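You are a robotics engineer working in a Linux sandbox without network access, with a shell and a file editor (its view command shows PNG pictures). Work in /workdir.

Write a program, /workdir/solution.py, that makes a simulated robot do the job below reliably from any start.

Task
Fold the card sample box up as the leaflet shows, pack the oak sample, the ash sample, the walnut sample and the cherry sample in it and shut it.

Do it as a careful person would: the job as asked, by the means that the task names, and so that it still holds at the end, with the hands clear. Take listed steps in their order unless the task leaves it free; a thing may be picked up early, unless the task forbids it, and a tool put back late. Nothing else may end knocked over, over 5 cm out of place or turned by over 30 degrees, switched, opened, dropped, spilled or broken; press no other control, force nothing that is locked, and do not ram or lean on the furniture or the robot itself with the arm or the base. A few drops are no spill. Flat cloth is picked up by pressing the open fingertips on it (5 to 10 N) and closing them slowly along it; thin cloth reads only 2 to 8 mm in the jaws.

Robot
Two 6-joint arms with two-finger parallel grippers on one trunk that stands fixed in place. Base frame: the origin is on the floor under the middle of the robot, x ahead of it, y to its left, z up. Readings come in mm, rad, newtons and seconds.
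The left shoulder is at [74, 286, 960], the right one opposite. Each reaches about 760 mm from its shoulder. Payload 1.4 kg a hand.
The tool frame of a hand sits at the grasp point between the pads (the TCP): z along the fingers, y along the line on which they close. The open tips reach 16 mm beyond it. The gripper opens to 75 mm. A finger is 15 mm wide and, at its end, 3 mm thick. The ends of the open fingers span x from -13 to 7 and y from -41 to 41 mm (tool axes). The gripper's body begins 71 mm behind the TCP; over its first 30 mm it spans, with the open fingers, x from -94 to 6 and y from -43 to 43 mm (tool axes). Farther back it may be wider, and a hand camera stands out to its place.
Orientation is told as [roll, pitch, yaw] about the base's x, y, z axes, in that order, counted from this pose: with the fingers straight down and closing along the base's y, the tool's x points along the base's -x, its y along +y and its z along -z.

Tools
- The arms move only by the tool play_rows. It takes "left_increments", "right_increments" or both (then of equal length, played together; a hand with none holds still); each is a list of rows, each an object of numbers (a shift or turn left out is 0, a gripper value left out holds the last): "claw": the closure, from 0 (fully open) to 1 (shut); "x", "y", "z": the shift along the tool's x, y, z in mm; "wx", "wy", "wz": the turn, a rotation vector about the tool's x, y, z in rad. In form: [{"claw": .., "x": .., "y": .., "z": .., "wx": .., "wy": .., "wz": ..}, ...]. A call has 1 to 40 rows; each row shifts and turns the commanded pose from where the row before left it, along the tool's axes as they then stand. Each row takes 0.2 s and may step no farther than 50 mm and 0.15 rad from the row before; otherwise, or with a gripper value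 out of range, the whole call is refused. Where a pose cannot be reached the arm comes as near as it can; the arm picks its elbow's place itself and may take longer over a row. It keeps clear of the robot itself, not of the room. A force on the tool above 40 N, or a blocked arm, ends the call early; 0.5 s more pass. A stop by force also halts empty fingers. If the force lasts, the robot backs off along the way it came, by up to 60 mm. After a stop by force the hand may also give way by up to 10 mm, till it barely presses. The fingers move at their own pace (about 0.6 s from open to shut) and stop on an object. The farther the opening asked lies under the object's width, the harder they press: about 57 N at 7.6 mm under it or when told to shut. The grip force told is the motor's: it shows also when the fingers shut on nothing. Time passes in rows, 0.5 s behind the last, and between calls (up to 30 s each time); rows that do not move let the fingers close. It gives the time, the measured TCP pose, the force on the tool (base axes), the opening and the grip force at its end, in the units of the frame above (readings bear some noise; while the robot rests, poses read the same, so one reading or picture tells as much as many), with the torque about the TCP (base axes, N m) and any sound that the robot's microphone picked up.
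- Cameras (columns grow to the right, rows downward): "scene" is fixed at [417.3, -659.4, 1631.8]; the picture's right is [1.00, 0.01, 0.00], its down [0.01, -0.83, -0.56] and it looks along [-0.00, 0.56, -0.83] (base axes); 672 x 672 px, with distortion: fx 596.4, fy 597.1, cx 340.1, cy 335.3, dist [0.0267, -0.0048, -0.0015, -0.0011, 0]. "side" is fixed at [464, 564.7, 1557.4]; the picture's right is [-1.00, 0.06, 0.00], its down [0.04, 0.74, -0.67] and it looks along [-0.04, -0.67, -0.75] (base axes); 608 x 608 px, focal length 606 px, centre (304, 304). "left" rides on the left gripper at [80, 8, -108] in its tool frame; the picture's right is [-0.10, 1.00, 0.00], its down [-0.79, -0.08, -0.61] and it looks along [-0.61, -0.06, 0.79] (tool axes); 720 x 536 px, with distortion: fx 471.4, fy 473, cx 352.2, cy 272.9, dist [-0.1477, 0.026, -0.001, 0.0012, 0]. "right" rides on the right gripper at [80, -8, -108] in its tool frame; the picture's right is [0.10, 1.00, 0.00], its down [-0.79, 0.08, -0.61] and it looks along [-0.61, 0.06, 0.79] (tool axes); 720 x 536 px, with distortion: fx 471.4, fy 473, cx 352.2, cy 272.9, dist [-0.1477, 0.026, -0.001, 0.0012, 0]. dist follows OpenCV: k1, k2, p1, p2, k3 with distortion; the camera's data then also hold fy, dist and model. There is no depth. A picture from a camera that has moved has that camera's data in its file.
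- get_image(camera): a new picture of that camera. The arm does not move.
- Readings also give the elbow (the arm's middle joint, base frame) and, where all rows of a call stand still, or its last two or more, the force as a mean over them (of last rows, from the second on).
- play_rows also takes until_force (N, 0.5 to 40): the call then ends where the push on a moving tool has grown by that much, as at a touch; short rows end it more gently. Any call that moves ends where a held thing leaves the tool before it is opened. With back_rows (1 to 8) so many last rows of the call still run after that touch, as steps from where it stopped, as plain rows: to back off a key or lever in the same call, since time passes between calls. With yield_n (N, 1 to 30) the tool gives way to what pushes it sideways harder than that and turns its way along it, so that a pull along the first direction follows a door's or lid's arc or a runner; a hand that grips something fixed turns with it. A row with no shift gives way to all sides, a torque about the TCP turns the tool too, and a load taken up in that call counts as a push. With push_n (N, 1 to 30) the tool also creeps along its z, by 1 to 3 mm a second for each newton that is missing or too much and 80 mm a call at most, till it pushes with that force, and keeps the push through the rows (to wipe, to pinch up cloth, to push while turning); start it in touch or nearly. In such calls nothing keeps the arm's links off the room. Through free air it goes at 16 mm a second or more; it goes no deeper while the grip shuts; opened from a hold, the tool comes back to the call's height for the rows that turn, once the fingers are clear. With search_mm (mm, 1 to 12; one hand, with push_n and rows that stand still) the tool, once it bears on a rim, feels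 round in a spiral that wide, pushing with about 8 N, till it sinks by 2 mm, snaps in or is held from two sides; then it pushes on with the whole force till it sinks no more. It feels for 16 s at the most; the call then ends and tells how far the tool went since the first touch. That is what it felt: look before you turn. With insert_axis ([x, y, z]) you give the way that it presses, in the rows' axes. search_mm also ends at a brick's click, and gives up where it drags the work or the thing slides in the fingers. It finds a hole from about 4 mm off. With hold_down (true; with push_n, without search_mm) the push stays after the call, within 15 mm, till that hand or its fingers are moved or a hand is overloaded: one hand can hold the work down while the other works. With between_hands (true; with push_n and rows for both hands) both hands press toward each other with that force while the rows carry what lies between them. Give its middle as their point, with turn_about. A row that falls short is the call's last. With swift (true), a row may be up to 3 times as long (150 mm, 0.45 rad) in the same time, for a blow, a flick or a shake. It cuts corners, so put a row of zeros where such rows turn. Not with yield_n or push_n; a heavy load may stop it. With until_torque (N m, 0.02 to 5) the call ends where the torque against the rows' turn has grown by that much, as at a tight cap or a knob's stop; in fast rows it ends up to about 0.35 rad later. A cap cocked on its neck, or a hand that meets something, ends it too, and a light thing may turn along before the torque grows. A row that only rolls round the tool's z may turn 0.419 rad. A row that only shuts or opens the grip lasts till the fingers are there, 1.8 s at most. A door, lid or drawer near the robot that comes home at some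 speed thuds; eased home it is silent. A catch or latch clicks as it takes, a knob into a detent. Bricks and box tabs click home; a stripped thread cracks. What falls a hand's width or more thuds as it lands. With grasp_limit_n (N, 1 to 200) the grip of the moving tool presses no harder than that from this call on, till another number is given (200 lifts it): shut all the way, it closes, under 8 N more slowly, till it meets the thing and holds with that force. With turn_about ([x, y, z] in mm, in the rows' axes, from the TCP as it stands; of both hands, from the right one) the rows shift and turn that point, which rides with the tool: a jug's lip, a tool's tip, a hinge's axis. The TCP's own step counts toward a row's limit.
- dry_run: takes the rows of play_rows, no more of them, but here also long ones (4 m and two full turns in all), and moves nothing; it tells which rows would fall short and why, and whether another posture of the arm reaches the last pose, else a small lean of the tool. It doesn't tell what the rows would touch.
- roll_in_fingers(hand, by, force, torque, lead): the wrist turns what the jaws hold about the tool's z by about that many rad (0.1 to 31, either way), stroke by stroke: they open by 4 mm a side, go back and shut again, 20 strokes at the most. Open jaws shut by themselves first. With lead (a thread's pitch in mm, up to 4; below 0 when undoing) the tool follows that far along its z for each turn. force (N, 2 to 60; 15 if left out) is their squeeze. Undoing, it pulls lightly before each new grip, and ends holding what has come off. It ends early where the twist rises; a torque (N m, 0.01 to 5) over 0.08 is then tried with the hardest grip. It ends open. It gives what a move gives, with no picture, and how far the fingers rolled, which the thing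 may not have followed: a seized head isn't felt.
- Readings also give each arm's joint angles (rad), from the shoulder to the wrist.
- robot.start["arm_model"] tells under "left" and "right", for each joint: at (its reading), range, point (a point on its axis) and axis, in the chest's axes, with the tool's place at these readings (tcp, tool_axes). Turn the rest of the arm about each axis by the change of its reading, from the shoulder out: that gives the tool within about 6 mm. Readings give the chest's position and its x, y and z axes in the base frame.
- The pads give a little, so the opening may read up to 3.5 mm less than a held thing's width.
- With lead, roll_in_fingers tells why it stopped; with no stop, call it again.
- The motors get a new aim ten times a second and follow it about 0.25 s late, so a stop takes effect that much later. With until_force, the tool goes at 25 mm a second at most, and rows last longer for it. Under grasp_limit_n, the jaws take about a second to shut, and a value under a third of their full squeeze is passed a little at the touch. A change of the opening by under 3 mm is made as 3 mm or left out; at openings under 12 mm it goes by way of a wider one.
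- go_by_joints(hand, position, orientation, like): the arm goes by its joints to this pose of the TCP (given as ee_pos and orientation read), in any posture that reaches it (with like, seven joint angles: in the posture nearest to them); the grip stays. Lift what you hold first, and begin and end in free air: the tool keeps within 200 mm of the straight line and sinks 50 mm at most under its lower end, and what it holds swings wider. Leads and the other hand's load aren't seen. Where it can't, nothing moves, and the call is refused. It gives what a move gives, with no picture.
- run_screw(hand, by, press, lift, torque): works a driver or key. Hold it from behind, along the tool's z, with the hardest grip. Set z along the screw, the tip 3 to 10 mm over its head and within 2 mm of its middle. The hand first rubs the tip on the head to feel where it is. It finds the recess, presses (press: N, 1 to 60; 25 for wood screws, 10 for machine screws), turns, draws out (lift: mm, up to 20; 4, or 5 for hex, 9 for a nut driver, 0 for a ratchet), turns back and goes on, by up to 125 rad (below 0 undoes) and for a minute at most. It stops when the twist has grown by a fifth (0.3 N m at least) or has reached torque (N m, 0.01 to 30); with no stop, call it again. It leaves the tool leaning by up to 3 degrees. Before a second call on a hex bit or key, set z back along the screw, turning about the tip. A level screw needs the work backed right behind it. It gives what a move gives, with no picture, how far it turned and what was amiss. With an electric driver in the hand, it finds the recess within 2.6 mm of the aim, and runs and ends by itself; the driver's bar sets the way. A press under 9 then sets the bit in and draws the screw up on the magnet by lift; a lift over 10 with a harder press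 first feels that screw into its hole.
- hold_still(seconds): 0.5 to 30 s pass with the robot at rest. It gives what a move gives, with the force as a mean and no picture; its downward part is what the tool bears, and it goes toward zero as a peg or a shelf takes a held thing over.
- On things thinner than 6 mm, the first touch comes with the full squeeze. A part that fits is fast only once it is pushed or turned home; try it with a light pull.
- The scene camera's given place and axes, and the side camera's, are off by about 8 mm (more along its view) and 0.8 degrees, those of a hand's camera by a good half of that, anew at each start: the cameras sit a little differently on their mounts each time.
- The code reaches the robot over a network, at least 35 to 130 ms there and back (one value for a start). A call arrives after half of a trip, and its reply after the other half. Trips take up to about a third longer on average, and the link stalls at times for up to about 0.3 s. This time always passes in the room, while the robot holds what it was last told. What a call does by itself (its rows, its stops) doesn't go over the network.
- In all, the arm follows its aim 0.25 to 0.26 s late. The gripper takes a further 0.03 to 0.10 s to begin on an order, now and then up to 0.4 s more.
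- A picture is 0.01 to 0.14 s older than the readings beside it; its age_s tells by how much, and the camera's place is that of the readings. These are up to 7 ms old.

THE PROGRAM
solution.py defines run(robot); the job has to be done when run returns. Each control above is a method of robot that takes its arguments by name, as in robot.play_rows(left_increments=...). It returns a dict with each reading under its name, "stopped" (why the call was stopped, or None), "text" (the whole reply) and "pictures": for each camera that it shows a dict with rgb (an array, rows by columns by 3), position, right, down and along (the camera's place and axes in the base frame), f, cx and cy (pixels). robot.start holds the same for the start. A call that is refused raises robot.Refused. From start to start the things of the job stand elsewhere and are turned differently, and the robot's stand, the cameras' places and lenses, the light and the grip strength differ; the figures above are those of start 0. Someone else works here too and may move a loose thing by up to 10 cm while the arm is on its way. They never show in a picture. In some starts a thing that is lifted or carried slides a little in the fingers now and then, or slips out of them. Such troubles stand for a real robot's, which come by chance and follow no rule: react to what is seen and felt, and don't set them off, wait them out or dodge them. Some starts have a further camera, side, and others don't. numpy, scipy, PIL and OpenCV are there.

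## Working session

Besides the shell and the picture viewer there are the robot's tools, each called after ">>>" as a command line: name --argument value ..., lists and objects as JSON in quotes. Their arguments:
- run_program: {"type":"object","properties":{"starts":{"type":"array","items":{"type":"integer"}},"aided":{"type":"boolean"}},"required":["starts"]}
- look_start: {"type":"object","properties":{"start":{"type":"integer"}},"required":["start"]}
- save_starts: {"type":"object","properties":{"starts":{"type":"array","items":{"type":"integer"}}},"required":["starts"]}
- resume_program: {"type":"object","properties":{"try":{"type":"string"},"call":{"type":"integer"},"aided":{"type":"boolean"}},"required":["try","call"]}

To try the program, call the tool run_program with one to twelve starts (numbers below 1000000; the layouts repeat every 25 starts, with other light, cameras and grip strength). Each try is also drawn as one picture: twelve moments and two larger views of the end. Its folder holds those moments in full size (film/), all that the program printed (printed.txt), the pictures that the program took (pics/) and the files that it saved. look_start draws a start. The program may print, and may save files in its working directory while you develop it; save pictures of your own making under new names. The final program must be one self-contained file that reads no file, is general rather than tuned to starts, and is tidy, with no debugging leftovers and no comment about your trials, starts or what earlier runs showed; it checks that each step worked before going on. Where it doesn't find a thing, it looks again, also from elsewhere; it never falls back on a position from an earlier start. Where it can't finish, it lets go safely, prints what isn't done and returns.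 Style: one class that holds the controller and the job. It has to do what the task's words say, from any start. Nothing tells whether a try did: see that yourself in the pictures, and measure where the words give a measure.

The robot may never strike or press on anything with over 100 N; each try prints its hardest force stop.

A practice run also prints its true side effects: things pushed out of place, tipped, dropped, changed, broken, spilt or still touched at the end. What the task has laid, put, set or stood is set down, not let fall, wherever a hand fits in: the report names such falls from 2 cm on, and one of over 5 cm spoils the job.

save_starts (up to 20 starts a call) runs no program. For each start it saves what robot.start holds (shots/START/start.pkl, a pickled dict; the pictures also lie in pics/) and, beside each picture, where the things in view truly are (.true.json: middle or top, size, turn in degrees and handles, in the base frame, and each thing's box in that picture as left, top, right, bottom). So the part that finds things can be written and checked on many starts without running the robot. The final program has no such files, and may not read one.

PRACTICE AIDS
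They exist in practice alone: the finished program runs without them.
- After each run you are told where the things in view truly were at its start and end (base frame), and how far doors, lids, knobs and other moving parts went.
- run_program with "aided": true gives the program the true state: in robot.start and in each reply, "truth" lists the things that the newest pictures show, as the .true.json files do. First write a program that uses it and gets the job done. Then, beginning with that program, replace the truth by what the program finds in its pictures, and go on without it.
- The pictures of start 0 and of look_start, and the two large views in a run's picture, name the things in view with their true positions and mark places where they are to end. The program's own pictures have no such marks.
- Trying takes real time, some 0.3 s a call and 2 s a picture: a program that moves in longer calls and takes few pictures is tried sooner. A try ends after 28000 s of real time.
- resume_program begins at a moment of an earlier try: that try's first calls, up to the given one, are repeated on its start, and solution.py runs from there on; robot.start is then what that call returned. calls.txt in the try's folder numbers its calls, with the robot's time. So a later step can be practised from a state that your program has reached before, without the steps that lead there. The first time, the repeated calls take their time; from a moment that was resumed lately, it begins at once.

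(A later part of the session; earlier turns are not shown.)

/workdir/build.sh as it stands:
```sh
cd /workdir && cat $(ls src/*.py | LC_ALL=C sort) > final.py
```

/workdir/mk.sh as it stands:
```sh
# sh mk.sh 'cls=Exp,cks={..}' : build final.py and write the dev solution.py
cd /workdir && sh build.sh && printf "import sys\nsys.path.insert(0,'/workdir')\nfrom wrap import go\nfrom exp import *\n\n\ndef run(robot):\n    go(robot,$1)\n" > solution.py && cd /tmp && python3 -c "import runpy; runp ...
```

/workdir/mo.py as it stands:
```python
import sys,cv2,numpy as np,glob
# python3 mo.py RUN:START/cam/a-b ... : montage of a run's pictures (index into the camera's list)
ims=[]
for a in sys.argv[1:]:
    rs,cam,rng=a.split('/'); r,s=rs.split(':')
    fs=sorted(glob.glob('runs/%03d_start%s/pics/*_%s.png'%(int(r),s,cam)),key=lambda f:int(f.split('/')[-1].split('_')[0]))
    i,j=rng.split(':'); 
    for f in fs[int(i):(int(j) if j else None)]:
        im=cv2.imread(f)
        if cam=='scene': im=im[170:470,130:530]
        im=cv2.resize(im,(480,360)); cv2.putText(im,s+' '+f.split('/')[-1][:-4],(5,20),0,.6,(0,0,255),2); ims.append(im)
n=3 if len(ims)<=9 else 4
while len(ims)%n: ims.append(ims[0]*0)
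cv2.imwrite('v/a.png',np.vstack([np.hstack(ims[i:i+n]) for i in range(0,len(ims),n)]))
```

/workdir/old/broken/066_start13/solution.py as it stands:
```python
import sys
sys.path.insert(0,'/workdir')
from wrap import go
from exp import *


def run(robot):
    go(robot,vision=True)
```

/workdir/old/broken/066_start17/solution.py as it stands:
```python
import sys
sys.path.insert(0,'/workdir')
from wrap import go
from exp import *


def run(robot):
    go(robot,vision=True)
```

View /workdir/v/a.png

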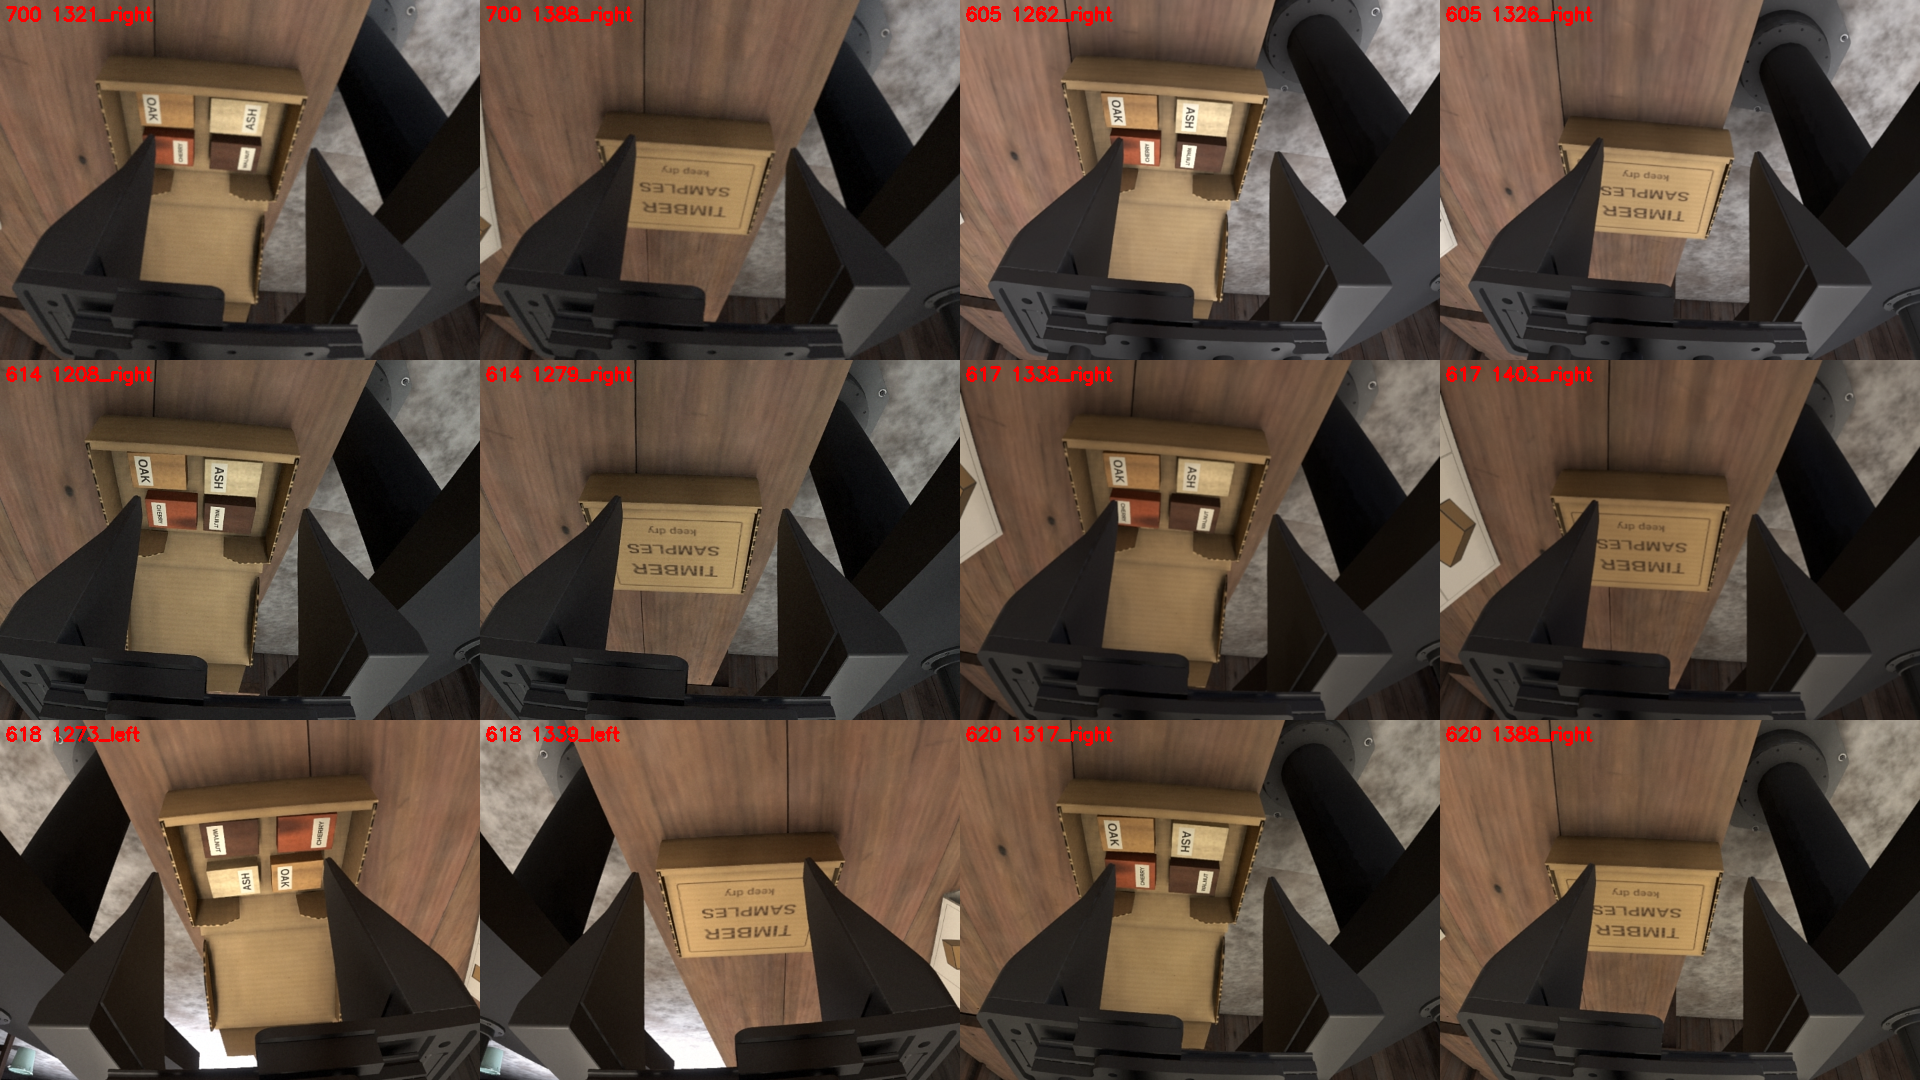

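>>> run_program --starts '[601,603,608,616,619,623]'

```text
start 601: the program ran to its end; ended at 2177 s after 1321 calls; force stops 0; side effects: none; picture: runs/091_start601/film.png
truly, at the start (base frame, mm): card sample box middle [467.0, 1.0, 741.0], turned -1.0 degrees; oak sample middle [578.0, -382.0, 748.0], turned 118.0 degrees; card sample box inside top [467.0, 3.0, 743.0], turned -1.0 degrees; ash sample middle [425.0, -283.0, 748.0], turned -22.0 degrees; walnut sample middle [309.0, 160.0, 748.0], turned -68.0 degrees; cherry sample middle [510.0, 429.0, 748.0], turned 1.0 degrees; card sample box left front ear middle [350.0, -101.0, 741.0], turned to -0.0 degrees (shut 90.0, open 0.0); card sample box left back ear middle [352.0, 102.0, 741.0], turned to 0.0 degrees (shut 90.0, open 0.0); card sample box left lid wing middle [363.0, 201.0, 741.0], turned to 0.0 degrees (shut 90.0, open 0.0); card sample box left side middle [351.0, 2.0, 741.0], turned to 0.0 degrees (shut 90.0, open 0.0); card sample box back wall middle [467.0, 102.0, 741.0], turned to -0.0 degrees (shut 90.0, open 0.0); card sample box front wall middle [466.0, -100.0, 741.0], turned to -0.0 degrees (shut 90.0, open 0.0); card sample box wall top middle [465.0, -127.0, 741.0], turned to -0.0 degrees (shut 90.0, open 0.0); card sample box inner wall middle [465.0, -154.0, 741.0], turned to 0.0 degrees (shut 90.0, open 0.0); card sample box lid middle [468.0, 197.0, 741.0], turned to 0.0 degrees (shut 90.0, open 0.0); card sample box lid flap middle [469.0, 288.0, 741.0], turned to 0.0 degrees (shut 90.0, open 0.0)
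truly, at the end (base frame, mm): card sample box middle [392.0, -109.0, 741.0], turned 5.0 degrees; card sample box wall top middle [398.0, -182.0, 790.0], turned to 89.1 degrees (shut 90.0, open 0.0); card sample box front wall middle [398.0, -185.0, 766.0], turned to 89.4 degrees (shut 90.0, open 0.0); card sample box inner wall middle [397.0, -178.0, 766.0], turned to 90.1 degrees (shut 90.0, open 0.0); card sample box lid middle [391.0, -102.0, 786.0], turned to 95.1 degrees (shut 90.0, open 0.0); card sample box left side middle [300.0, -116.0, 766.0], turned to 89.7 degrees (shut 90.0, open 0.0); card sample box left lid wing middle [304.0, -111.0, 768.0], turned to 89.6 degrees (shut 90.0, open 0.0); card sample box back wall middle [385.0, -31.0, 766.0], turned to 87.5 degrees (shut 90.0, open 0.0); card sample box right lid wing middle [476.0, -97.0, 768.0], turned to 96.5 degrees (shut 90.0, open 0.0); card sample box right side middle [483.0, -101.0, 766.0], turned to 89.7 degrees (shut 90.0, open 0.0); sample box leaflet middle [772.0, 116.0, 873.0], turned -88.0 degrees
truly, parts that move: card sample box left front ear turns from 90 (shut) to 0 (open) degrees: -0 at the start, -34.3 to 162.1 on the way, 89.6 at the end; card sample box left back ear turns from 90 (shut) to 0 (open) degrees: 0 at the start, -34.2 to 159.5 on the way, 89.4 at the end; card sample box left lid wing turns from 90 (shut) to 0 (open) degrees: 0 at the start, 0 to 168 on the way, 89.6 at the end; card sample box left side turns from 90 (shut) to 0 (open) degrees: 0 at the start, 0 to 148.7 on the way, 89.7 at the end; card sample box back wall turns from 90 (shut) to 0 (open) degrees: -0 at the start, -0 to 90.5 on the way, 87.5 at the end; card sample box front wall turns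 from 90 (shut) to 0 (open) degrees: -0 at the start, -0.1 to 90.6 on the way, 89.4 at the end; card sample box wall top turns from 90 (shut) to 0 (open) degrees: -0 at the start, -0.6 to 90.2 on the way, 89.1 at the end; card sample box inner wall turns from 90 (shut) to 0 (open) degrees: 0 at the start, 0 to 127.9 on the way, 90.1 at the end
The box is folded, packed and shut.

start 603: the program ran to its end; ended at 2201 s after 1315 calls; force stops 0; side effects: none; picture: runs/091_start603/film.png
truly, at the start (base frame, mm): card sample box middle [392.0, -55.0, 741.0], turned 15.0 degrees; oak sample middle [589.0, -384.0, 748.0], turned 150.0 degrees; card sample box inside top [392.0, -53.0, 743.0], turned 15.0 degrees; ash sample middle [473.0, -299.0, 748.0], turned 1.0 degrees; walnut sample middle [297.0, 332.0, 748.0], turned -18.0 degrees; cherry sample middle [521.0, 434.0, 748.0], turned 94.0 degrees; card sample box lid middle [343.0, 135.0, 741.0], turned to -0.0 degrees (shut 90.0, open 0.0); card sample box wall top middle [425.0, -179.0, 741.0], turned to -0.0 degrees (shut 90.0, open 0.0); card sample box left lid wing middle [240.0, 111.0, 741.0], turned to 0.0 degrees (shut 90.0, open 0.0); card sample box inner wall middle [432.0, -205.0, 741.0], turned to -0.0 degrees (shut 90.0, open 0.0); card sample box front wall middle [418.0, -152.0, 741.0], turned to -0.0 degrees (shut 90.0, open 0.0); card sample box left front ear middle [307.0, -183.0, 741.0], turned to -0.0 degrees (shut 90.0, open 0.0); card sample box lid flap middle [320.0, 223.0, 741.0], turned to 0.0 degrees (shut 90.0, open 0.0); card sample box back wall middle [367.0, 43.0, 741.0], turned to -0.0 degrees (shut 90.0, open 0.0); card sample box left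 back ear middle [255.0, 13.0, 741.0], turned to 0.0 degrees (shut 90.0, open 0.0); card sample box left side middle [281.0, -84.0, 741.0], turned to 0.0 degrees (shut 90.0, open 0.0)
truly, at the end (base frame, mm): card sample box middle [392.0, -108.0, 741.0], turned 5.0 degrees; card sample box wall top middle [399.0, -182.0, 790.0], turned to 89.5 degrees (shut 90.0, open 0.0); card sample box front wall middle [399.0, -185.0, 766.0], turned to 89.4 degrees (shut 90.0, open 0.0); card sample box inner wall middle [399.0, -178.0, 766.0], turned to 89.6 degrees (shut 90.0, open 0.0); card sample box lid middle [392.0, -101.0, 786.0], turned to 95.1 degrees (shut 90.0, open 0.0); card sample box left side middle [301.0, -117.0, 766.0], turned to 89.7 degrees (shut 90.0, open 0.0); card sample box left lid wing middle [307.0, -111.0, 768.0], turned to 96.1 degrees (shut 90.0, open 0.0); card sample box back wall middle [385.0, -31.0, 766.0], turned to 87.6 degrees (shut 90.0, open 0.0); card sample box right lid wing middle [477.0, -96.0, 768.0], turned to 95.2 degrees (shut 90.0, open 0.0); card sample box right side middle [484.0, -100.0, 766.0], turned to 89.7 degrees (shut 90.0, open 0.0); sample box leaflet middle [798.0, -160.0, 873.0], turned -93.0 degrees
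truly, parts that move: card sample box lid turns from 90 (shut) to 0 (open) degrees: -0 at the start, -2.7 to 95.1 on the way, 95.1 at the end; card sample box wall top turns from 90 (shut) to 0 (open) degrees: -0 at the start, -0.5 to 90.6 on the way, 89.5 at the end; card sample box left lid wing turns from 90 (shut) to 0 (open) degrees: 0 at the start, 0 to 170.3 on the way, 96.1 at the end; card sample box inner wall turns from 90 (shut) to 0 (open) degrees: -0 at the start, -0 to 127.9 on the way, 89.6 at the end; card sample box front wall turns from 90 (shut) to 0 (open) degrees: -0 at the start, -0.1 to 90.6 on the way, 89.4 at the end; card sample box left front ear turns from 90 (shut) to 0 (open) degrees: -0 at the start, -69.7 to 161.1 on the way, 89.6 at the end; card sample box lid flap turns from 90 (shut) to 0 (open) degrees: 0 at the start, 0 to 113.3 on the way, 84.6 at the end; card sample box back wall turns from 90 (shut) to 0 (open) degrees: -0 at the start, -0 to 90.5 on the way, 87.6 at the end
The box is folded, packed and shut.

start 608: the program ran to its end; ended at 2205 s after 1345 calls; force stops 0; side effects: none; picture: runs/091_start608/film.png
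truly, at the start (base frame, mm): card sample box middle [514.0, 74.0, 741.0], turned 151.0 degrees; oak sample middle [516.0, -287.0, 748.0], turned -34.0 degrees; card sample box inside top [513.0, 72.0, 743.0], turned 151.0 degrees; ash sample middle [433.0, -335.0, 748.0], turned -87.0 degrees; walnut sample middle [417.0, 335.0, 748.0], turned -153.0 degrees; cherry sample middle [633.0, 371.0, 748.0], turned 82.0 degrees; card sample box lid flap middle [376.0, -178.0, 741.0], turned to 0.0 degrees (shut 90.0, open 0.0); card sample box right front ear middle [462.0, 219.0, 741.0], turned to -0.0 degrees (shut 90.0, open 0.0)
truly, at the end (base frame, mm): card sample box middle [396.0, 100.0, 741.0], turned 172.0 degrees; card sample box wall top middle [406.0, 173.0, 790.0], turned to 88.0 degrees (shut 90.0, open 0.0); card sample box front wall middle [406.0, 176.0, 766.0], turned to 89.4 degrees (shut 90.0, open 0.0); card sample box inner wall middle [405.0, 169.0, 766.0], turned to 91.2 degrees (shut 90.0, open 0.0); card sample box lid middle [395.0, 93.0, 786.0], turned to 95.0 degrees (shut 90.0, open 0.0); card sample box right side middle [305.0, 113.0, 766.0], turned to 89.7 degrees (shut 90.0, open 0.0); card sample box right lid wing middle [311.0, 107.0, 768.0], turned to 95.7 degrees (shut 90.0, open 0.0); card sample box back wall middle [385.0, 23.0, 766.0], turned to 87.6 degrees (shut 90.0, open 0.0); card sample box left lid wing middle [479.0, 83.0, 768.0], turned to 97.9 degrees (shut 90.0, open 0.0); card sample box left side middle [486.0, 87.0, 766.0], turned to 89.7 degrees (shut 90.0, open 0.0)
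truly, parts that move: card sample box lid flap turns from 90 (shut) to 0 (open) degrees: 0 at the start, 0 to 113.4 on the way, 84.6 at the end; card sample box right front ear turns from 90 (shut) to 0 (open) degrees: -0 at the start, -27.9 to 161.6 on the way, 89.6 at the end; card sample box right side turns from 90 (shut) to 0 (open) degrees: 0 at the start, 0 to 147 on the way, 89.7 at the end; card sample box inner wall turns from 90 (shut) to 0 (open) degrees: 0 at the start, 0 to 127.5 on the way, 91.2 at the end; card sample box wall top turns from 90 (shut) to 0 (open) degrees: -0 at the start, -0.6 to 89.7 on the way, 88 at the end; card sample box left lid wing turns from 90 (shut) to 0 (open) degrees: 0 at the start, 0 to 172 on the way, 97.9 at the end; card sample box lid turns from 90 (shut) to 0 (open) degrees: 0 at the start, -2.6 to 95.1 on the way, 95 at the end; card sample box front wall turns from 90 (shut) to 0 (open) degrees: -0 at the start, -0.1 to 90.6 on the way, 89.4 at the end
The box is folded, packed and shut.

start 616: the program ran to its end; ended at 2177 s after 1295 calls; force stops 0; side effects: none; picture: runs/091_start616/film.png
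truly, at the start (base frame, mm): card sample box middle [461.0, -120.0, 741.0], turned 138.0 degrees; oak sample middle [391.0, -466.0, 748.0], turned 53.0 degrees; card sample box inside top [460.0, -121.0, 743.0], turned 138.0 degrees; ash sample middle [557.0, -433.0, 748.0], turned -152.0 degrees; walnut sample middle [355.0, 116.0, 748.0], turned 178.0 degrees; cherry sample middle [472.0, 186.0, 748.0], turned -127.0 degrees; card sample box right side middle [375.0, -42.0, 741.0], turned to 0.0 degrees (shut 90.0, open 0.0); card sample box right back ear middle [308.0, -116.0, 741.0], turned to 0.0 degrees (shut 90.0, open 0.0); card sample box right front ear middle [444.0, 34.0, 741.0], turned to -0.0 degrees (shut 90.0, open 0.0); card sample box lid middle [329.0, -265.0, 741.0], turned to -0.0 degrees (shut 90.0, open 0.0); card sample box right lid wing middle [249.0, -196.0, 741.0], turned to 0.0 degrees (shut 90.0, open 0.0); card sample box lid flap middle [267.0, -332.0, 741.0], turned to 0.0 degrees (shut 90.0, open 0.0); card sample box back wall middle [393.0, -194.0, 741.0], turned to -0.0 degrees (shut 90.0, open 0.0); card sample box left lid wing middle [405.0, -338.0, 741.0], turned to 0.0 degrees (shut 90.0, open 0.0); card sample box left back ear middle [479.0, -272.0, 741.0], turned to 0.0 degrees (shut 90.0, open 0.0); card sample box front wall middle [529.0, -45.0, 741.0], turned to -0.0 degrees (shut 90.0, open 0.0)
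truly, at the end (base frame, mm): card sample box middle [397.0, 105.0, 741.0], turned 175.0 degrees; card sample box wall top middle [403.0, 179.0, 790.0], turned to 89.5 degrees (shut 90.0, open 0.0); card sample box front wall middle [404.0, 182.0, 766.0], turned to 89.4 degrees (shut 90.0, open 0.0); card sample box inner wall middle [403.0, 175.0, 766.0], turned to 89.6 degrees (shut 90.0, open 0.0); card sample box lid middle [396.0, 98.0, 786.0], turned to 95.1 degrees (shut 90.0, open 0.0); card sample box right side middle [306.0, 113.0, 766.0], turned to 89.7 degrees (shut 90.0, open 0.0); card sample box right lid wing middle [312.0, 108.0, 768.0], turned to 95.3 degrees (shut 90.0, open 0.0); card sample box back wall middle [390.0, 28.0, 766.0], turned to 87.6 degrees (shut 90.0, open 0.0); card sample box left side middle [488.0, 98.0, 766.0], turned to 89.7 degrees (shut 90.0, open 0.0); sample box leaflet middle [799.0, -122.0, 873.0], turned -90.0 degrees
truly, parts that move: card sample box right side turns from 90 (shut) to 0 (open) degrees: 0 at the start, 0 to 147.8 on the way, 89.7 at the end; card sample box right back ear turns from 90 (shut) to 0 (open) degrees: 0 at the start, -30.6 to 156.2 on the way, 89.5 at the end; card sample box right front ear turns from 90 (shut) to 0 (open) degrees: -0 at the start, -30.6 to 162.9 on the way, 89.6 at the end; card sample box lid turns from 90 (shut) to 0 (open) degrees: -0 at the start, -2.6 to 95.1 on the way, 95.1 at the end; card sample box right lid wing turns from 90 (shut) to 0 (open) degrees: 0 at the start, 0 to 168.2 on the way, 95.3 at the end; card sample box lid flap turns from 90 (shut) to 0 (open) degrees: 0 at the start, 0 to 112.9 on the way, 84.6 at the end; card sample box back wall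 turns from 90 (shut) to 0 (open) degrees: -0 at the start, -0 to 90.5 on the way, 87.6 at the end; card sample box left lid wing turns from 90 (shut) to 0 (open) degrees: 0 at the start, 0 to 172 on the way, 97.6 at the end
The box is folded, packed and shut.

start 619: the program ran to its end; ended at 2045 s after 1250 calls; force stops 0; side effects: none; picture: runs/091_start619/film.png
truly, at the start (base frame, mm): card sample box middle [355.0, -59.0, 741.0], turned -26.0 degrees; oak sample middle [487.0, -287.0, 748.0], turned -78.0 degrees; card sample box inside top [355.0, -57.0, 743.0], turned -26.0 degrees; ash sample middle [403.0, -425.0, 748.0], turned 176.0 degrees; walnut sample middle [336.0, 339.0, 748.0], turned -70.0 degrees; cherry sample middle [584.0, 232.0, 748.0], turned 18.0 degrees; card sample box left back ear middle [296.0, 82.0, 741.0], turned to 0.0 degrees (shut 90.0, open 0.0); card sample box left side middle [251.0, -7.0, 741.0], turned to 0.0 degrees (shut 90.0, open 0.0); card sample box wall top middle [298.0, -174.0, 741.0], turned to -0.0 degrees (shut 90.0, open 0.0); card sample box inner wall middle [286.0, -198.0, 741.0], turned to 0.0 degrees (shut 90.0, open 0.0); card sample box front wall middle [310.0, -149.0, 741.0], turned to -0.0 degrees (shut 90.0, open 0.0); card sample box left lid wing middle [349.0, 166.0, 741.0], turned to 0.0 degrees (shut 90.0, open 0.0); card sample box back wall middle [400.0, 31.0, 741.0], turned to -0.0 degrees (shut 90.0, open 0.0); card sample box left front ear middle [206.0, -99.0, 741.0], turned to -0.0 degrees (shut 90.0, open 0.0); card sample box right front ear middle [412.0, -202.0, 741.0], turned to -0.0 degrees (shut 90.0, open 0.0); card sample box lid middle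 [442.0, 117.0, 741.0], turned to 0.0 degrees (shut 90.0, open 0.0)
truly, at the end (base frame, mm): card sample box middle [384.0, -97.0, 741.0], turned 4.0 degrees; card sample box wall top middle [389.0, -171.0, 790.0], turned to 88.2 degrees (shut 90.0, open 0.0); card sample box front wall middle [389.0, -174.0, 766.0], turned to 89.4 degrees (shut 90.0, open 0.0); card sample box inner wall middle [389.0, -167.0, 766.0], turned to 90.9 degrees (shut 90.0, open 0.0); card sample box left front ear middle [327.0, -175.0, 766.0], turned to 89.6 degrees (shut 90.0, open 0.0); card sample box lid middle [384.0, -90.0, 786.0], turned to 95.0 degrees (shut 90.0, open 0.0); card sample box back wall middle [379.0, -20.0, 766.0], turned to 87.6 degrees (shut 90.0, open 0.0); card sample box left side middle [293.0, -103.0, 766.0], turned to 89.7 degrees (shut 90.0, open 0.0); card sample box left lid wing middle [298.0, -98.0, 768.0], turned to 93.7 degrees (shut 90.0, open 0.0); card sample box right side middle [476.0, -92.0, 766.0], turned to 89.7 degrees (shut 90.0, open 0.0); sample box leaflet middle [693.0, -88.0, 873.0], turned -101.0 degrees
truly, parts that move: card sample box left back ear turns from 90 (shut) to 0 (open) degrees: 0 at the start, -36.1 to 160.7 on the way, 89.4 at the end; card sample box left side turns from 90 (shut) to 0 (open) degrees: 0 at the start, 0 to 149 on the way, 89.7 at the end; card sample box wall top turns from 90 (shut) to 0 (open) degrees: -0 at the start, -0.5 to 89.6 on the way, 88.2 at the end; card sample box inner wall turns from 90 (shut) to 0 (open) degrees: 0 at the start, 0 to 127.6 on the way, 90.9 at the end; card sample box front wall turns from 90 (shut) to 0 (open) degrees: -0 at the start, -0.1 to 90.6 on the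 way, 89.4 at the end; card sample box left lid wing turns from 90 (shut) to 0 (open) degrees: 0 at the start, 0 to 169.7 on the way, 93.7 at the end; card sample box back wall turns from 90 (shut) to 0 (open) degrees: -0 at the start, -0 to 90.5 on the way, 87.6 at the end; card sample box left front ear turns from 90 (shut) to 0 (open) degrees: -0 at the start, -36.1 to 158.5 on the way, 89.6 at the end
The box is folded, packed and shut.

start 623: the program ran to its end; ended at 2146 s after 1306 calls; force stops 1, the hardest at 40 N; side effects: none; picture: runs/091_start623/film.png
truly, at the start (base frame, mm): card sample box middle [461.0, -178.0, 741.0], turned -40.0 degrees; oak sample middle [621.0, -424.0, 748.0], turned 17.0 degrees; card sample box inside top [462.0, -177.0, 743.0], turned -40.0 degrees; ash sample middle [421.0, -472.0, 748.0], turned -24.0 degrees; walnut sample middle [353.0, 194.0, 748.0], turned -75.0 degrees; cherry sample middle [493.0, 341.0, 748.0], turned 152.0 degrees; card sample box left back ear middle [437.0, -27.0, 741.0], turned to 0.0 degrees (shut 90.0, open 0.0); card sample box left lid wing middle [508.0, 42.0, 741.0], turned to 0.0 degrees (shut 90.0, open 0.0); card sample box left side middle [372.0, -103.0, 741.0], turned to 0.0 degrees (shut 90.0, open 0.0); card sample box left front ear middle [306.0, -182.0, 741.0], turned to -0.0 degrees (shut 90.0, open 0.0); card sample box back wall middle [526.0, -101.0, 741.0], turned to -0.0 degrees (shut 90.0, open 0.0); card sample box lid middle [587.0, -28.0, 741.0], turned to 0.0 degrees (shut 90.0, open 0.0); card sample box inner wall middle [361.0, -297.0, 741.0], turned to 0.0 degrees (shut 90.0, open 0.0); card sample box lid flap middle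 [646.0, 42.0, 741.0], turned to 0.0 degrees (shut 90.0, open 0.0); card sample box wall top middle [378.0, -276.0, 741.0], turned to -0.0 degrees (shut 90.0, open 0.0); card sample box right front ear middle [483.0, -331.0, 741.0], turned to -0.0 degrees (shut 90.0, open 0.0)
truly, at the end (base frame, mm): card sample box middle [392.0, -117.0, 741.0], turned 4.0 degrees; oak sample middle [621.0, -424.0, 748.0], turned 17.0 degrees; card sample box inside top [391.0, -115.0, 743.0], turned 4.0 degrees; ash sample middle [421.0, -472.0, 748.0], turned -24.0 degrees; walnut sample middle [416.0, 385.0, 748.0], turned -75.0 degrees; cherry sample middle [493.0, 341.0, 748.0], turned 152.0 degrees; card sample box lid flap middle [372.0, 165.0, 776.0], turned to 23.3 degrees (shut 90.0, open 0.0); card sample box wall top middle [397.0, -190.0, 790.0], turned to 85.2 degrees (shut 90.0, open 0.0); card sample box lid middle [378.0, 78.0, 755.0], turned to 4.4 degrees (shut 90.0, open 0.0); card sample box front wall middle [397.0, -193.0, 766.0], turned to 89.4 degrees (shut 90.0, open 0.0); card sample box left lid wing middle [280.0, 72.0, 770.0], turned to 51.8 degrees (shut 90.0, open 0.0); card sample box inner wall middle [396.0, -186.0, 766.0], turned to 93.9 degrees (shut 90.0, open 0.0); card sample box left front ear middle [334.0, -194.0, 766.0], turned to 89.6 degrees (shut 90.0, open 0.0); card sample box right lid wing middle [462.0, 84.0, 774.0], turned to 99.6 degrees (shut 90.0, open 0.0); card sample box right front ear middle [459.0, -186.0, 766.0], turned to 89.6 degrees (shut 90.0, open 0.0); card sample box left side middle [300.0, -123.0, 766.0], turned to 89.1 degrees (shut 90.0, open 0.0)
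truly, parts that move: card sample box left back ear turns from 90 (shut) to 0 (open) degrees: 0 at the start, -19.8 to 161.5 on the way, 90.8 at the end; card sample box left lid wing turns from 90 (shut) to 0 (open) degrees: 0 at the start, 0 to 89.2 on the way, 51.8 at the end; card sample box left side turns from 90 (shut) to 0 (open) degrees: 0 at the start, 0 to 143.6 on the way, 89.1 at the end; card sample box left front ear turns from 90 (shut) to 0 (open) degrees: -0 at the start, -19.8 to 161.6 on the way, 89.6 at the end; card sample box back wall turns from 90 (shut) to 0 (open) degrees: -0 at the start, -0 to 80.8 on the way, 3.9 at the end; card sample box lid turns from 90 (shut) to 0 (open) degrees: 0 at the start, -0.1 to 35.7 on the way, 4.4 at the end; card sample box inner wall turns from 90 (shut) to 0 (open) degrees: 0 at the start, 0 to 127.3 on the way, 93.9 at the end; card sample box lid flap turns from 90 (shut) to 0 (open) degrees: 0 at the start, 0 to 52.6 on the way, 23.3 at the end
Stopped while creasing the far side: stopped in row 1 (right hand): the force on the tool passed its limit at 40 N (the readings are from after the stop); the commanded pose is now the measured one
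Not finished: gave up while folding the near wing (6 tries did not do it); this and the later steps are not done.
```

```bash
cd /workdir && cmp solution.py final_089.py; grep -H . runs/091_start*/printed.txt | cut -c1-160; python3 mo.py 91:601/right/-2: 91:603/right/-2: 91:608/left/-2: 91:616/left/-2: 91:619/right/-2: 91:623/right/-2:
```

```text
runs/091_start601/printed.txt:The box is folded, packed and shut.
runs/091_start603/printed.txt:The box is folded, packed and shut.
runs/091_start608/printed.txt:The box is folded, packed and shut.
runs/091_start616/printed.txt:The box is folded, packed and shut.
runs/091_start619/printed.txt:The box is folded, packed and shut.
runs/091_start623/printed.txt:Stopped while creasing the far side: stopped in row 1 (right hand): the force on the tool passed its limit at 40 N (the readings a
runs/091_start623/printed.txt:Not finished: gave up while folding the near wing (6 tries did not do it); this and the later steps are not done.
```

View /workdir/v/a.png

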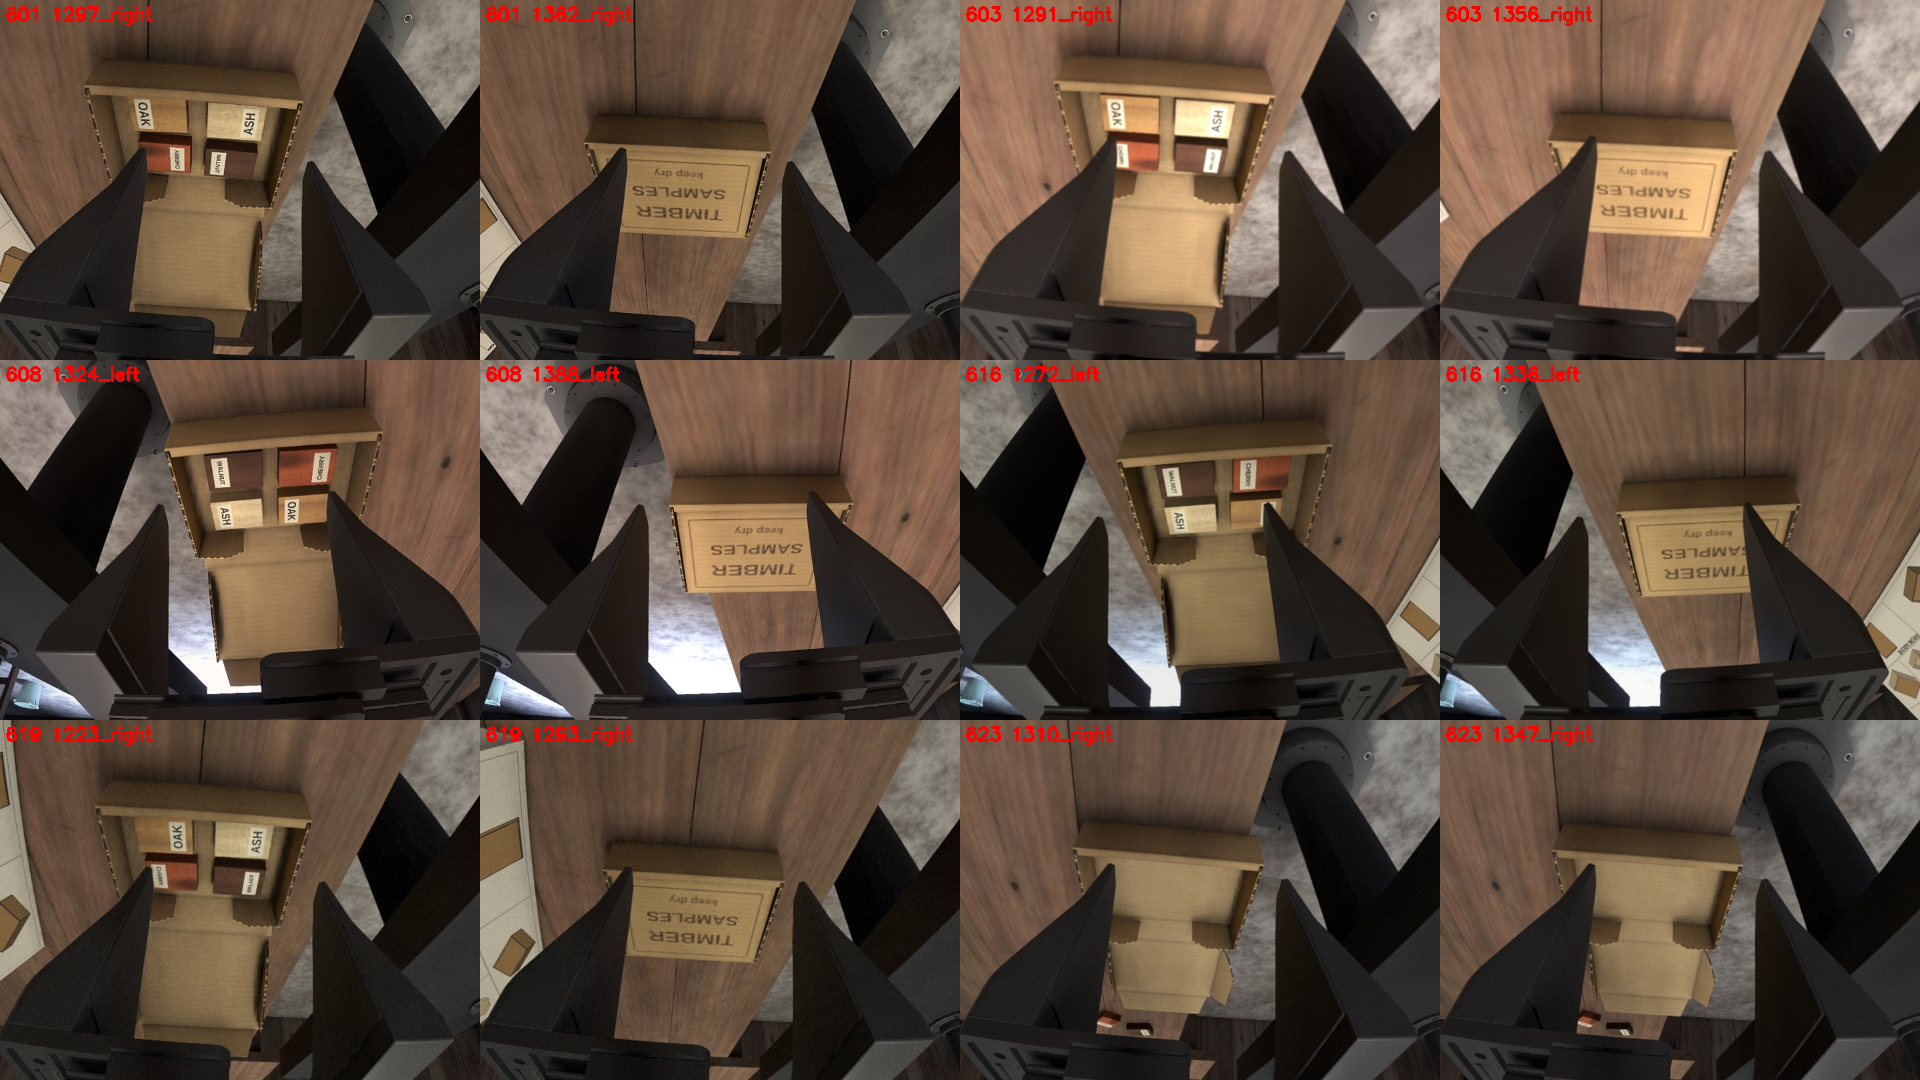

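```bash
cd /workdir && cmp solution.py final_089.py; grep -H "fold_wing" runs/08[12]*/log.txt | sed 's/runs.//;s/.log.txt//' | cut -c1-90
```

```text
081_start501:945 fold_wing> [3,7,1] Fw=96 | ERR [ 0.7 -3.2  0.5] nbe-7
081_start501:987 fold_wing> [3,7,1] Nw=96 | ERR [ 1.5 -3.2  0.4] flap+6 nbe-7
081_start503:915 fold_wing> [11,5,1] Fw=91 | 
081_start503:956 fold_wing> [10,5,0] Nw=63 | 
081_start503:992 fold_wing> [10,5,1] Nw=96 | 
081_start504:900 fold_wing> [4,-5,-1] Fw=86 | 
081_start504:934 fold_wing> [4,-4,-1] Fw=97 | 
081_start504:976 fold_wing> [4,-5,-2] Nw=95 | flap+6
081_start505:1002 fold_wing> [3,9,2] Fw=94 | nbe-6
081_start505:1046 fold_wing> [3,10,3] Nw=93 | nbe-7
081_start507:854 fold_wing> [7,8,3] Fw=98 | 
081_start507:896 fold_wing> [7,8,3] Nw=96 | 
081_start510:914 fold_wing> [6,8,3] Fw=95 | nbe-6
081_start510:955 fold_wing> [6,8,3] Nw=95 | nbe-6
081_start515:989 fold_wing> [2,11,2] Fw=95 | nbe+5
081_start515:1030 fold_wing> [2,11,2] Nw=68 | nbe+5
081_start515:1066 fold_wing> [2,12,3] Nw=96 | nbe+5
081_start518:934 fold_wing> [-3,0,-1] Fw=98 | 
081_start518:975 fold_wing> [-3,0,-1] Nw=63 | 
081_start518:1010 fold_wing> [-3,0,-2] Nw=97 | 
082_start505:952 fold_wing> [3,8,0] Fw=95 | nbe-6
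082_start505:995 fold_wing> [3,8,0] Nw=94 | nbe-7
082_start508:956 fold_wing> [6,-9,0] bw=8 Fw=98 | fbe-5
082_start508:997 fold_wing> [7,-10,-1] Nw=64 | 
082_start508:1032 fold_wing> [8,-10,-2] Nw=97 | 
082_start516:979 fold_wing> [1,-9,-3] Fw=99 | 
082_start516:1020 fold_wing> [1,-9,-3] Nw=95 | 
082_start522:953 fold_wing> [3,13,1] Fw=97 | 
082_start522:994 fold_wing> [3,13,1] Nw=94 | 
082_start528:894 fold_wing> [3,9,3] Fw=96 | fbe-6
082_start528:935 fold_wing> [1,10,3] Nw=66 | fbe-6
082_start528:971 fold_wing> [2,11,3] Nw=96 | fbe-6
082_start535:921 fold_wing> [6,6,2] Fw=97 | nbe-5
082_start535:962 fold_wing> [6,6,2] Nw=66 | nbe-5
082_start535:998 fold_wing> [6,6,2] Nw=97 | nbe-6
```

```bash
cd /workdir && sh mk.sh "vision=True,stop='folding the flap'"
```

```text
ok
```

>>> run_program --starts '[623]' --aided true

```text
start 623: the program ran to its end; ended at 2115 s after 1284 calls; force stops 0; side effects: none; picture: runs/092_start623/film.png
truly, at the start (base frame, mm): card sample box middle [461.0, -178.0, 741.0], turned -40.0 degrees; oak sample middle [621.0, -424.0, 748.0], turned 17.0 degrees; card sample box inside top [462.0, -177.0, 743.0], turned -40.0 degrees; ash sample middle [421.0, -472.0, 748.0], turned -24.0 degrees; walnut sample middle [353.0, 194.0, 748.0], turned -75.0 degrees; cherry sample middle [493.0, 341.0, 748.0], turned 152.0 degrees; card sample box left back ear middle [437.0, -27.0, 741.0], turned to 0.0 degrees (shut 90.0, open 0.0); card sample box left lid wing middle [508.0, 42.0, 741.0], turned to 0.0 degrees (shut 90.0, open 0.0); card sample box left side middle [372.0, -103.0, 741.0], turned to 0.0 degrees (shut 90.0, open 0.0); card sample box left front ear middle [306.0, -182.0, 741.0], turned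 to -0.0 degrees (shut 90.0, open 0.0); card sample box back wall middle [526.0, -101.0, 741.0], turned to -0.0 degrees (shut 90.0, open 0.0); card sample box lid middle [587.0, -28.0, 741.0], turned to 0.0 degrees (shut 90.0, open 0.0); card sample box inner wall middle [361.0, -297.0, 741.0], turned to 0.0 degrees (shut 90.0, open 0.0); card sample box lid flap middle [646.0, 42.0, 741.0], turned to 0.0 degrees (shut 90.0, open 0.0); card sample box wall top middle [378.0, -276.0, 741.0], turned to -0.0 degrees (shut 90.0, open 0.0); card sample box right front ear middle [483.0, -331.0, 741.0], turned to -0.0 degrees (shut 90.0, open 0.0)
truly, at the end (base frame, mm): card sample box middle [390.0, -110.0, 741.0], turned 2.0 degrees; oak sample middle [621.0, -424.0, 748.0], turned 17.0 degrees; card sample box inside top [390.0, -108.0, 743.0], turned 2.0 degrees; ash sample middle [421.0, -472.0, 748.0], turned -24.0 degrees; walnut sample middle [416.0, 384.0, 748.0], turned -75.0 degrees; cherry sample middle [493.0, 341.0, 748.0], turned 152.0 degrees; card sample box lid flap middle [381.0, 174.0, 762.0], turned to 28.7 degrees (shut 90.0, open 0.0); card sample box wall top middle [393.0, -183.0, 790.0], turned to 87.6 degrees (shut 90.0, open 0.0); card sample box left lid wing middle [286.0, 86.0, 762.0], turned to 52.1 degrees (shut 90.0, open 0.0); card sample box lid middle [384.0, 87.0, 748.0], turned to 0.0 degrees (shut 90.0, open 0.0); card sample box front wall middle [393.0, -186.0, 766.0], turned to 89.4 degrees (shut 90.0, open 0.0); card sample box inner wall middle [393.0, -179.0, 766.0], turned to 91.5 degrees (shut 90.0, open 0.0); card sample box left front ear middle [330.0, -185.0, 766.0], turned to 89.6 degrees (shut 90.0, open 0.0);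 card sample box right lid wing middle [468.0, 91.0, 766.0], turned to 101.3 degrees (shut 90.0, open 0.0); card sample box right front ear middle [455.0, -181.0, 766.0], turned to 89.6 degrees (shut 90.0, open 0.0); card sample box back wall middle [387.0, -9.0, 743.0], turned to 2.9 degrees (shut 90.0, open 0.0)
truly, parts that move: card sample box left back ear turns from 90 (shut) to 0 (open) degrees: 0 at the start, -20.7 to 152.3 on the way, 80 at the end; card sample box left lid wing turns from 90 (shut) to 0 (open) degrees: 0 at the start, 0 to 89.7 on the way, 52.1 at the end; card sample box left side turns from 90 (shut) to 0 (open) degrees: 0 at the start, 0 to 144 on the way, 89.1 at the end; card sample box left front ear turns from 90 (shut) to 0 (open) degrees: -0 at the start, -20.7 to 162.7 on the way, 89.6 at the end; card sample box back wall turns from 90 (shut) to 0 (open) degrees: -0 at the start, -0 to 89.4 on the way, 2.9 at the end; card sample box lid turns from 90 (shut) to 0 (open) degrees: 0 at the start, -0.7 to 16.2 on the way, 0 at the end; card sample box inner wall turns from 90 (shut) to 0 (open) degrees: 0 at the start, 0 to 127.4 on the way, 91.5 at the end; card sample box lid flap turns from 90 (shut) to 0 (open) degrees: 0 at the start, 0 to 60.1 on the way, 28.7 at the end
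folding the near wing
```

```bash
cd /workdir && cp final_089.py solution.py; d=$(ls -d runs/*_start623 | tail -1); echo $d; grep calib $d/log.txt; tail -16 $d/log.txt | cut -c1-120; tail -4 $d/steps.txt
```

```text
runs/092_start623
calib place err [ 1.  -0.7 -0. ] | l n6 res [1.8 6.4 2.6] cam [ 7.1 -0.   3.3] | r n12 res [1.1 0.3 0.5] cam [-0.2 -1.7  3.9]
calib place err [-0.2 -2.6 -0.1] | l n13 res [1.4 2.2 2.8] cam [ 3.8 -5.3 10. ] | r n21 res [1.  0.4 0.5] cam [-0.4 -2.5  4.8]
866 pinch> [4,6,-3] flap=16 | 
888 pinch> [5,9,-2] flap=28 | 
925 break_back> [8,10,-4] bw=17 fbe=86 | 
965 raise_back> [8,11,-5] bw=36 nbe=84 | nbe-5
981 lay_lid> [8,11,-5] bw=4 nbe=80 | 
1025 fold_wing> [11,13,-3] Fw=101 | 
1069 fold_wing> [11,13,-2] Nw=51 | 
1106 fold_wing> [11,13,-2]  | 
1144 fold_wing> [11,13,-2]  | 
1184 fold_wing> [12,13,-2]  | 
1222 fold_wing> [12,13,-2]  | 
1245 slide> [0,2,-1] bw=2 | 
1282 fold_wing> [0,3,-1]  | 
Not finished: gave up while folding the near wing (6 tries did not do it); this and the later steps are not done.
   back_off at call 1282 fold_wing
calls 1284 real 2015 s cpu 160 s
844 creasing the far wing 1315s
965 raising the back wall 1529s
981 laying the lid down 1575s
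1025 folding the far wing 1638s
```

```bash
cd /workdir && ls && cmp solution.py final_089.py && echo same && wc -l solution.py && cat tr.sh && cat mk.sh && cat build.sh
```

```text
__pycache__
ag.py
an.sh
build.sh
cal1.py
cal2.py
ck.py
cm.py
cmp2.py
cmp_new.pkl
cmp_old.pkl
cmp_two.pkl
cmpv.py
core.py
dev.py
ds.py
e1.py
ed.py
exp.py
fake.py
fh.py
final.py
final_064.py
final_065.py
final_067.py
final_072.py
final_077.py
final_083.py
final_089.py
fit0.py
fit1.py
fk.py
fkall.sh
fn.py
geo0.py
hd.py
hv.py
id1.py
job.py
last.py
lib.py
mk.sh
mo.py
model.py
mont.py
o1.py
o2.py
o3.py
old
opt.py
ov.py
pics
pt2.py
pts.pkl
pts.py
q.py
r1.py
r2.py
r3.py
r4.py
reach.py
rect0.py
rect1.py
rg.py
runs
shots
solution.py
src
src_061
src_064
src_072
src_077
src_083
src_089
start0
t1.py
t2.py
t3.py
t4.py
t5.py
t6.py
t7.py
t8.py
t9.py
tk.py
tr.py
tr.sh
tv.py
v
wrap.py
same
1746 solution.py
#!/bin/sh
# tr.sh RUN START FROM TO [f|r|b]
awk -v a=$3 -v b=$4 '$1>=a && $1<=b' runs/$1_start$2/trace.txt | python3 -c "
import sys,re
w='${5:-b}'; last={}
for l in sys.stdin:
    p=[x.strip() for x in l.split('|')]; A=dict(re.findall(r'(\w+)=(-?\d+)',p[3])); box=p[3].split()[1]
    ch=' '.join('%s=%s'%(k,v) for k,v in A.items() if abs(int(v)-int(last.get(k,0)))>1)
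    for k,v in A.items():
        if abs(int(v)-int(last.get(k,0)))>1: last[k]=v
    print(p[0].split()[0],p[1] if w in 'fb' else '',p[2] if w in 'rb' else '',box,ch)
"
# sh mk.sh 'cls=Exp,cks={..}' : build final.py and write the dev solution.py
cd /workdir && sh build.sh && printf "import sys\nsys.path.insert(0,'/workdir')\nfrom wrap import go\nfrom exp import *\n\n\ndef run(robot):\n    go(robot,$1)\n" > solution.py && cd /tmp && python3 -c "import runpy; runpy.run_path('/workdir/solution.py')['run']" && echo ok
cd /workdir && cat $(ls src/*.py | LC_ALL=C sort) > final.py
```

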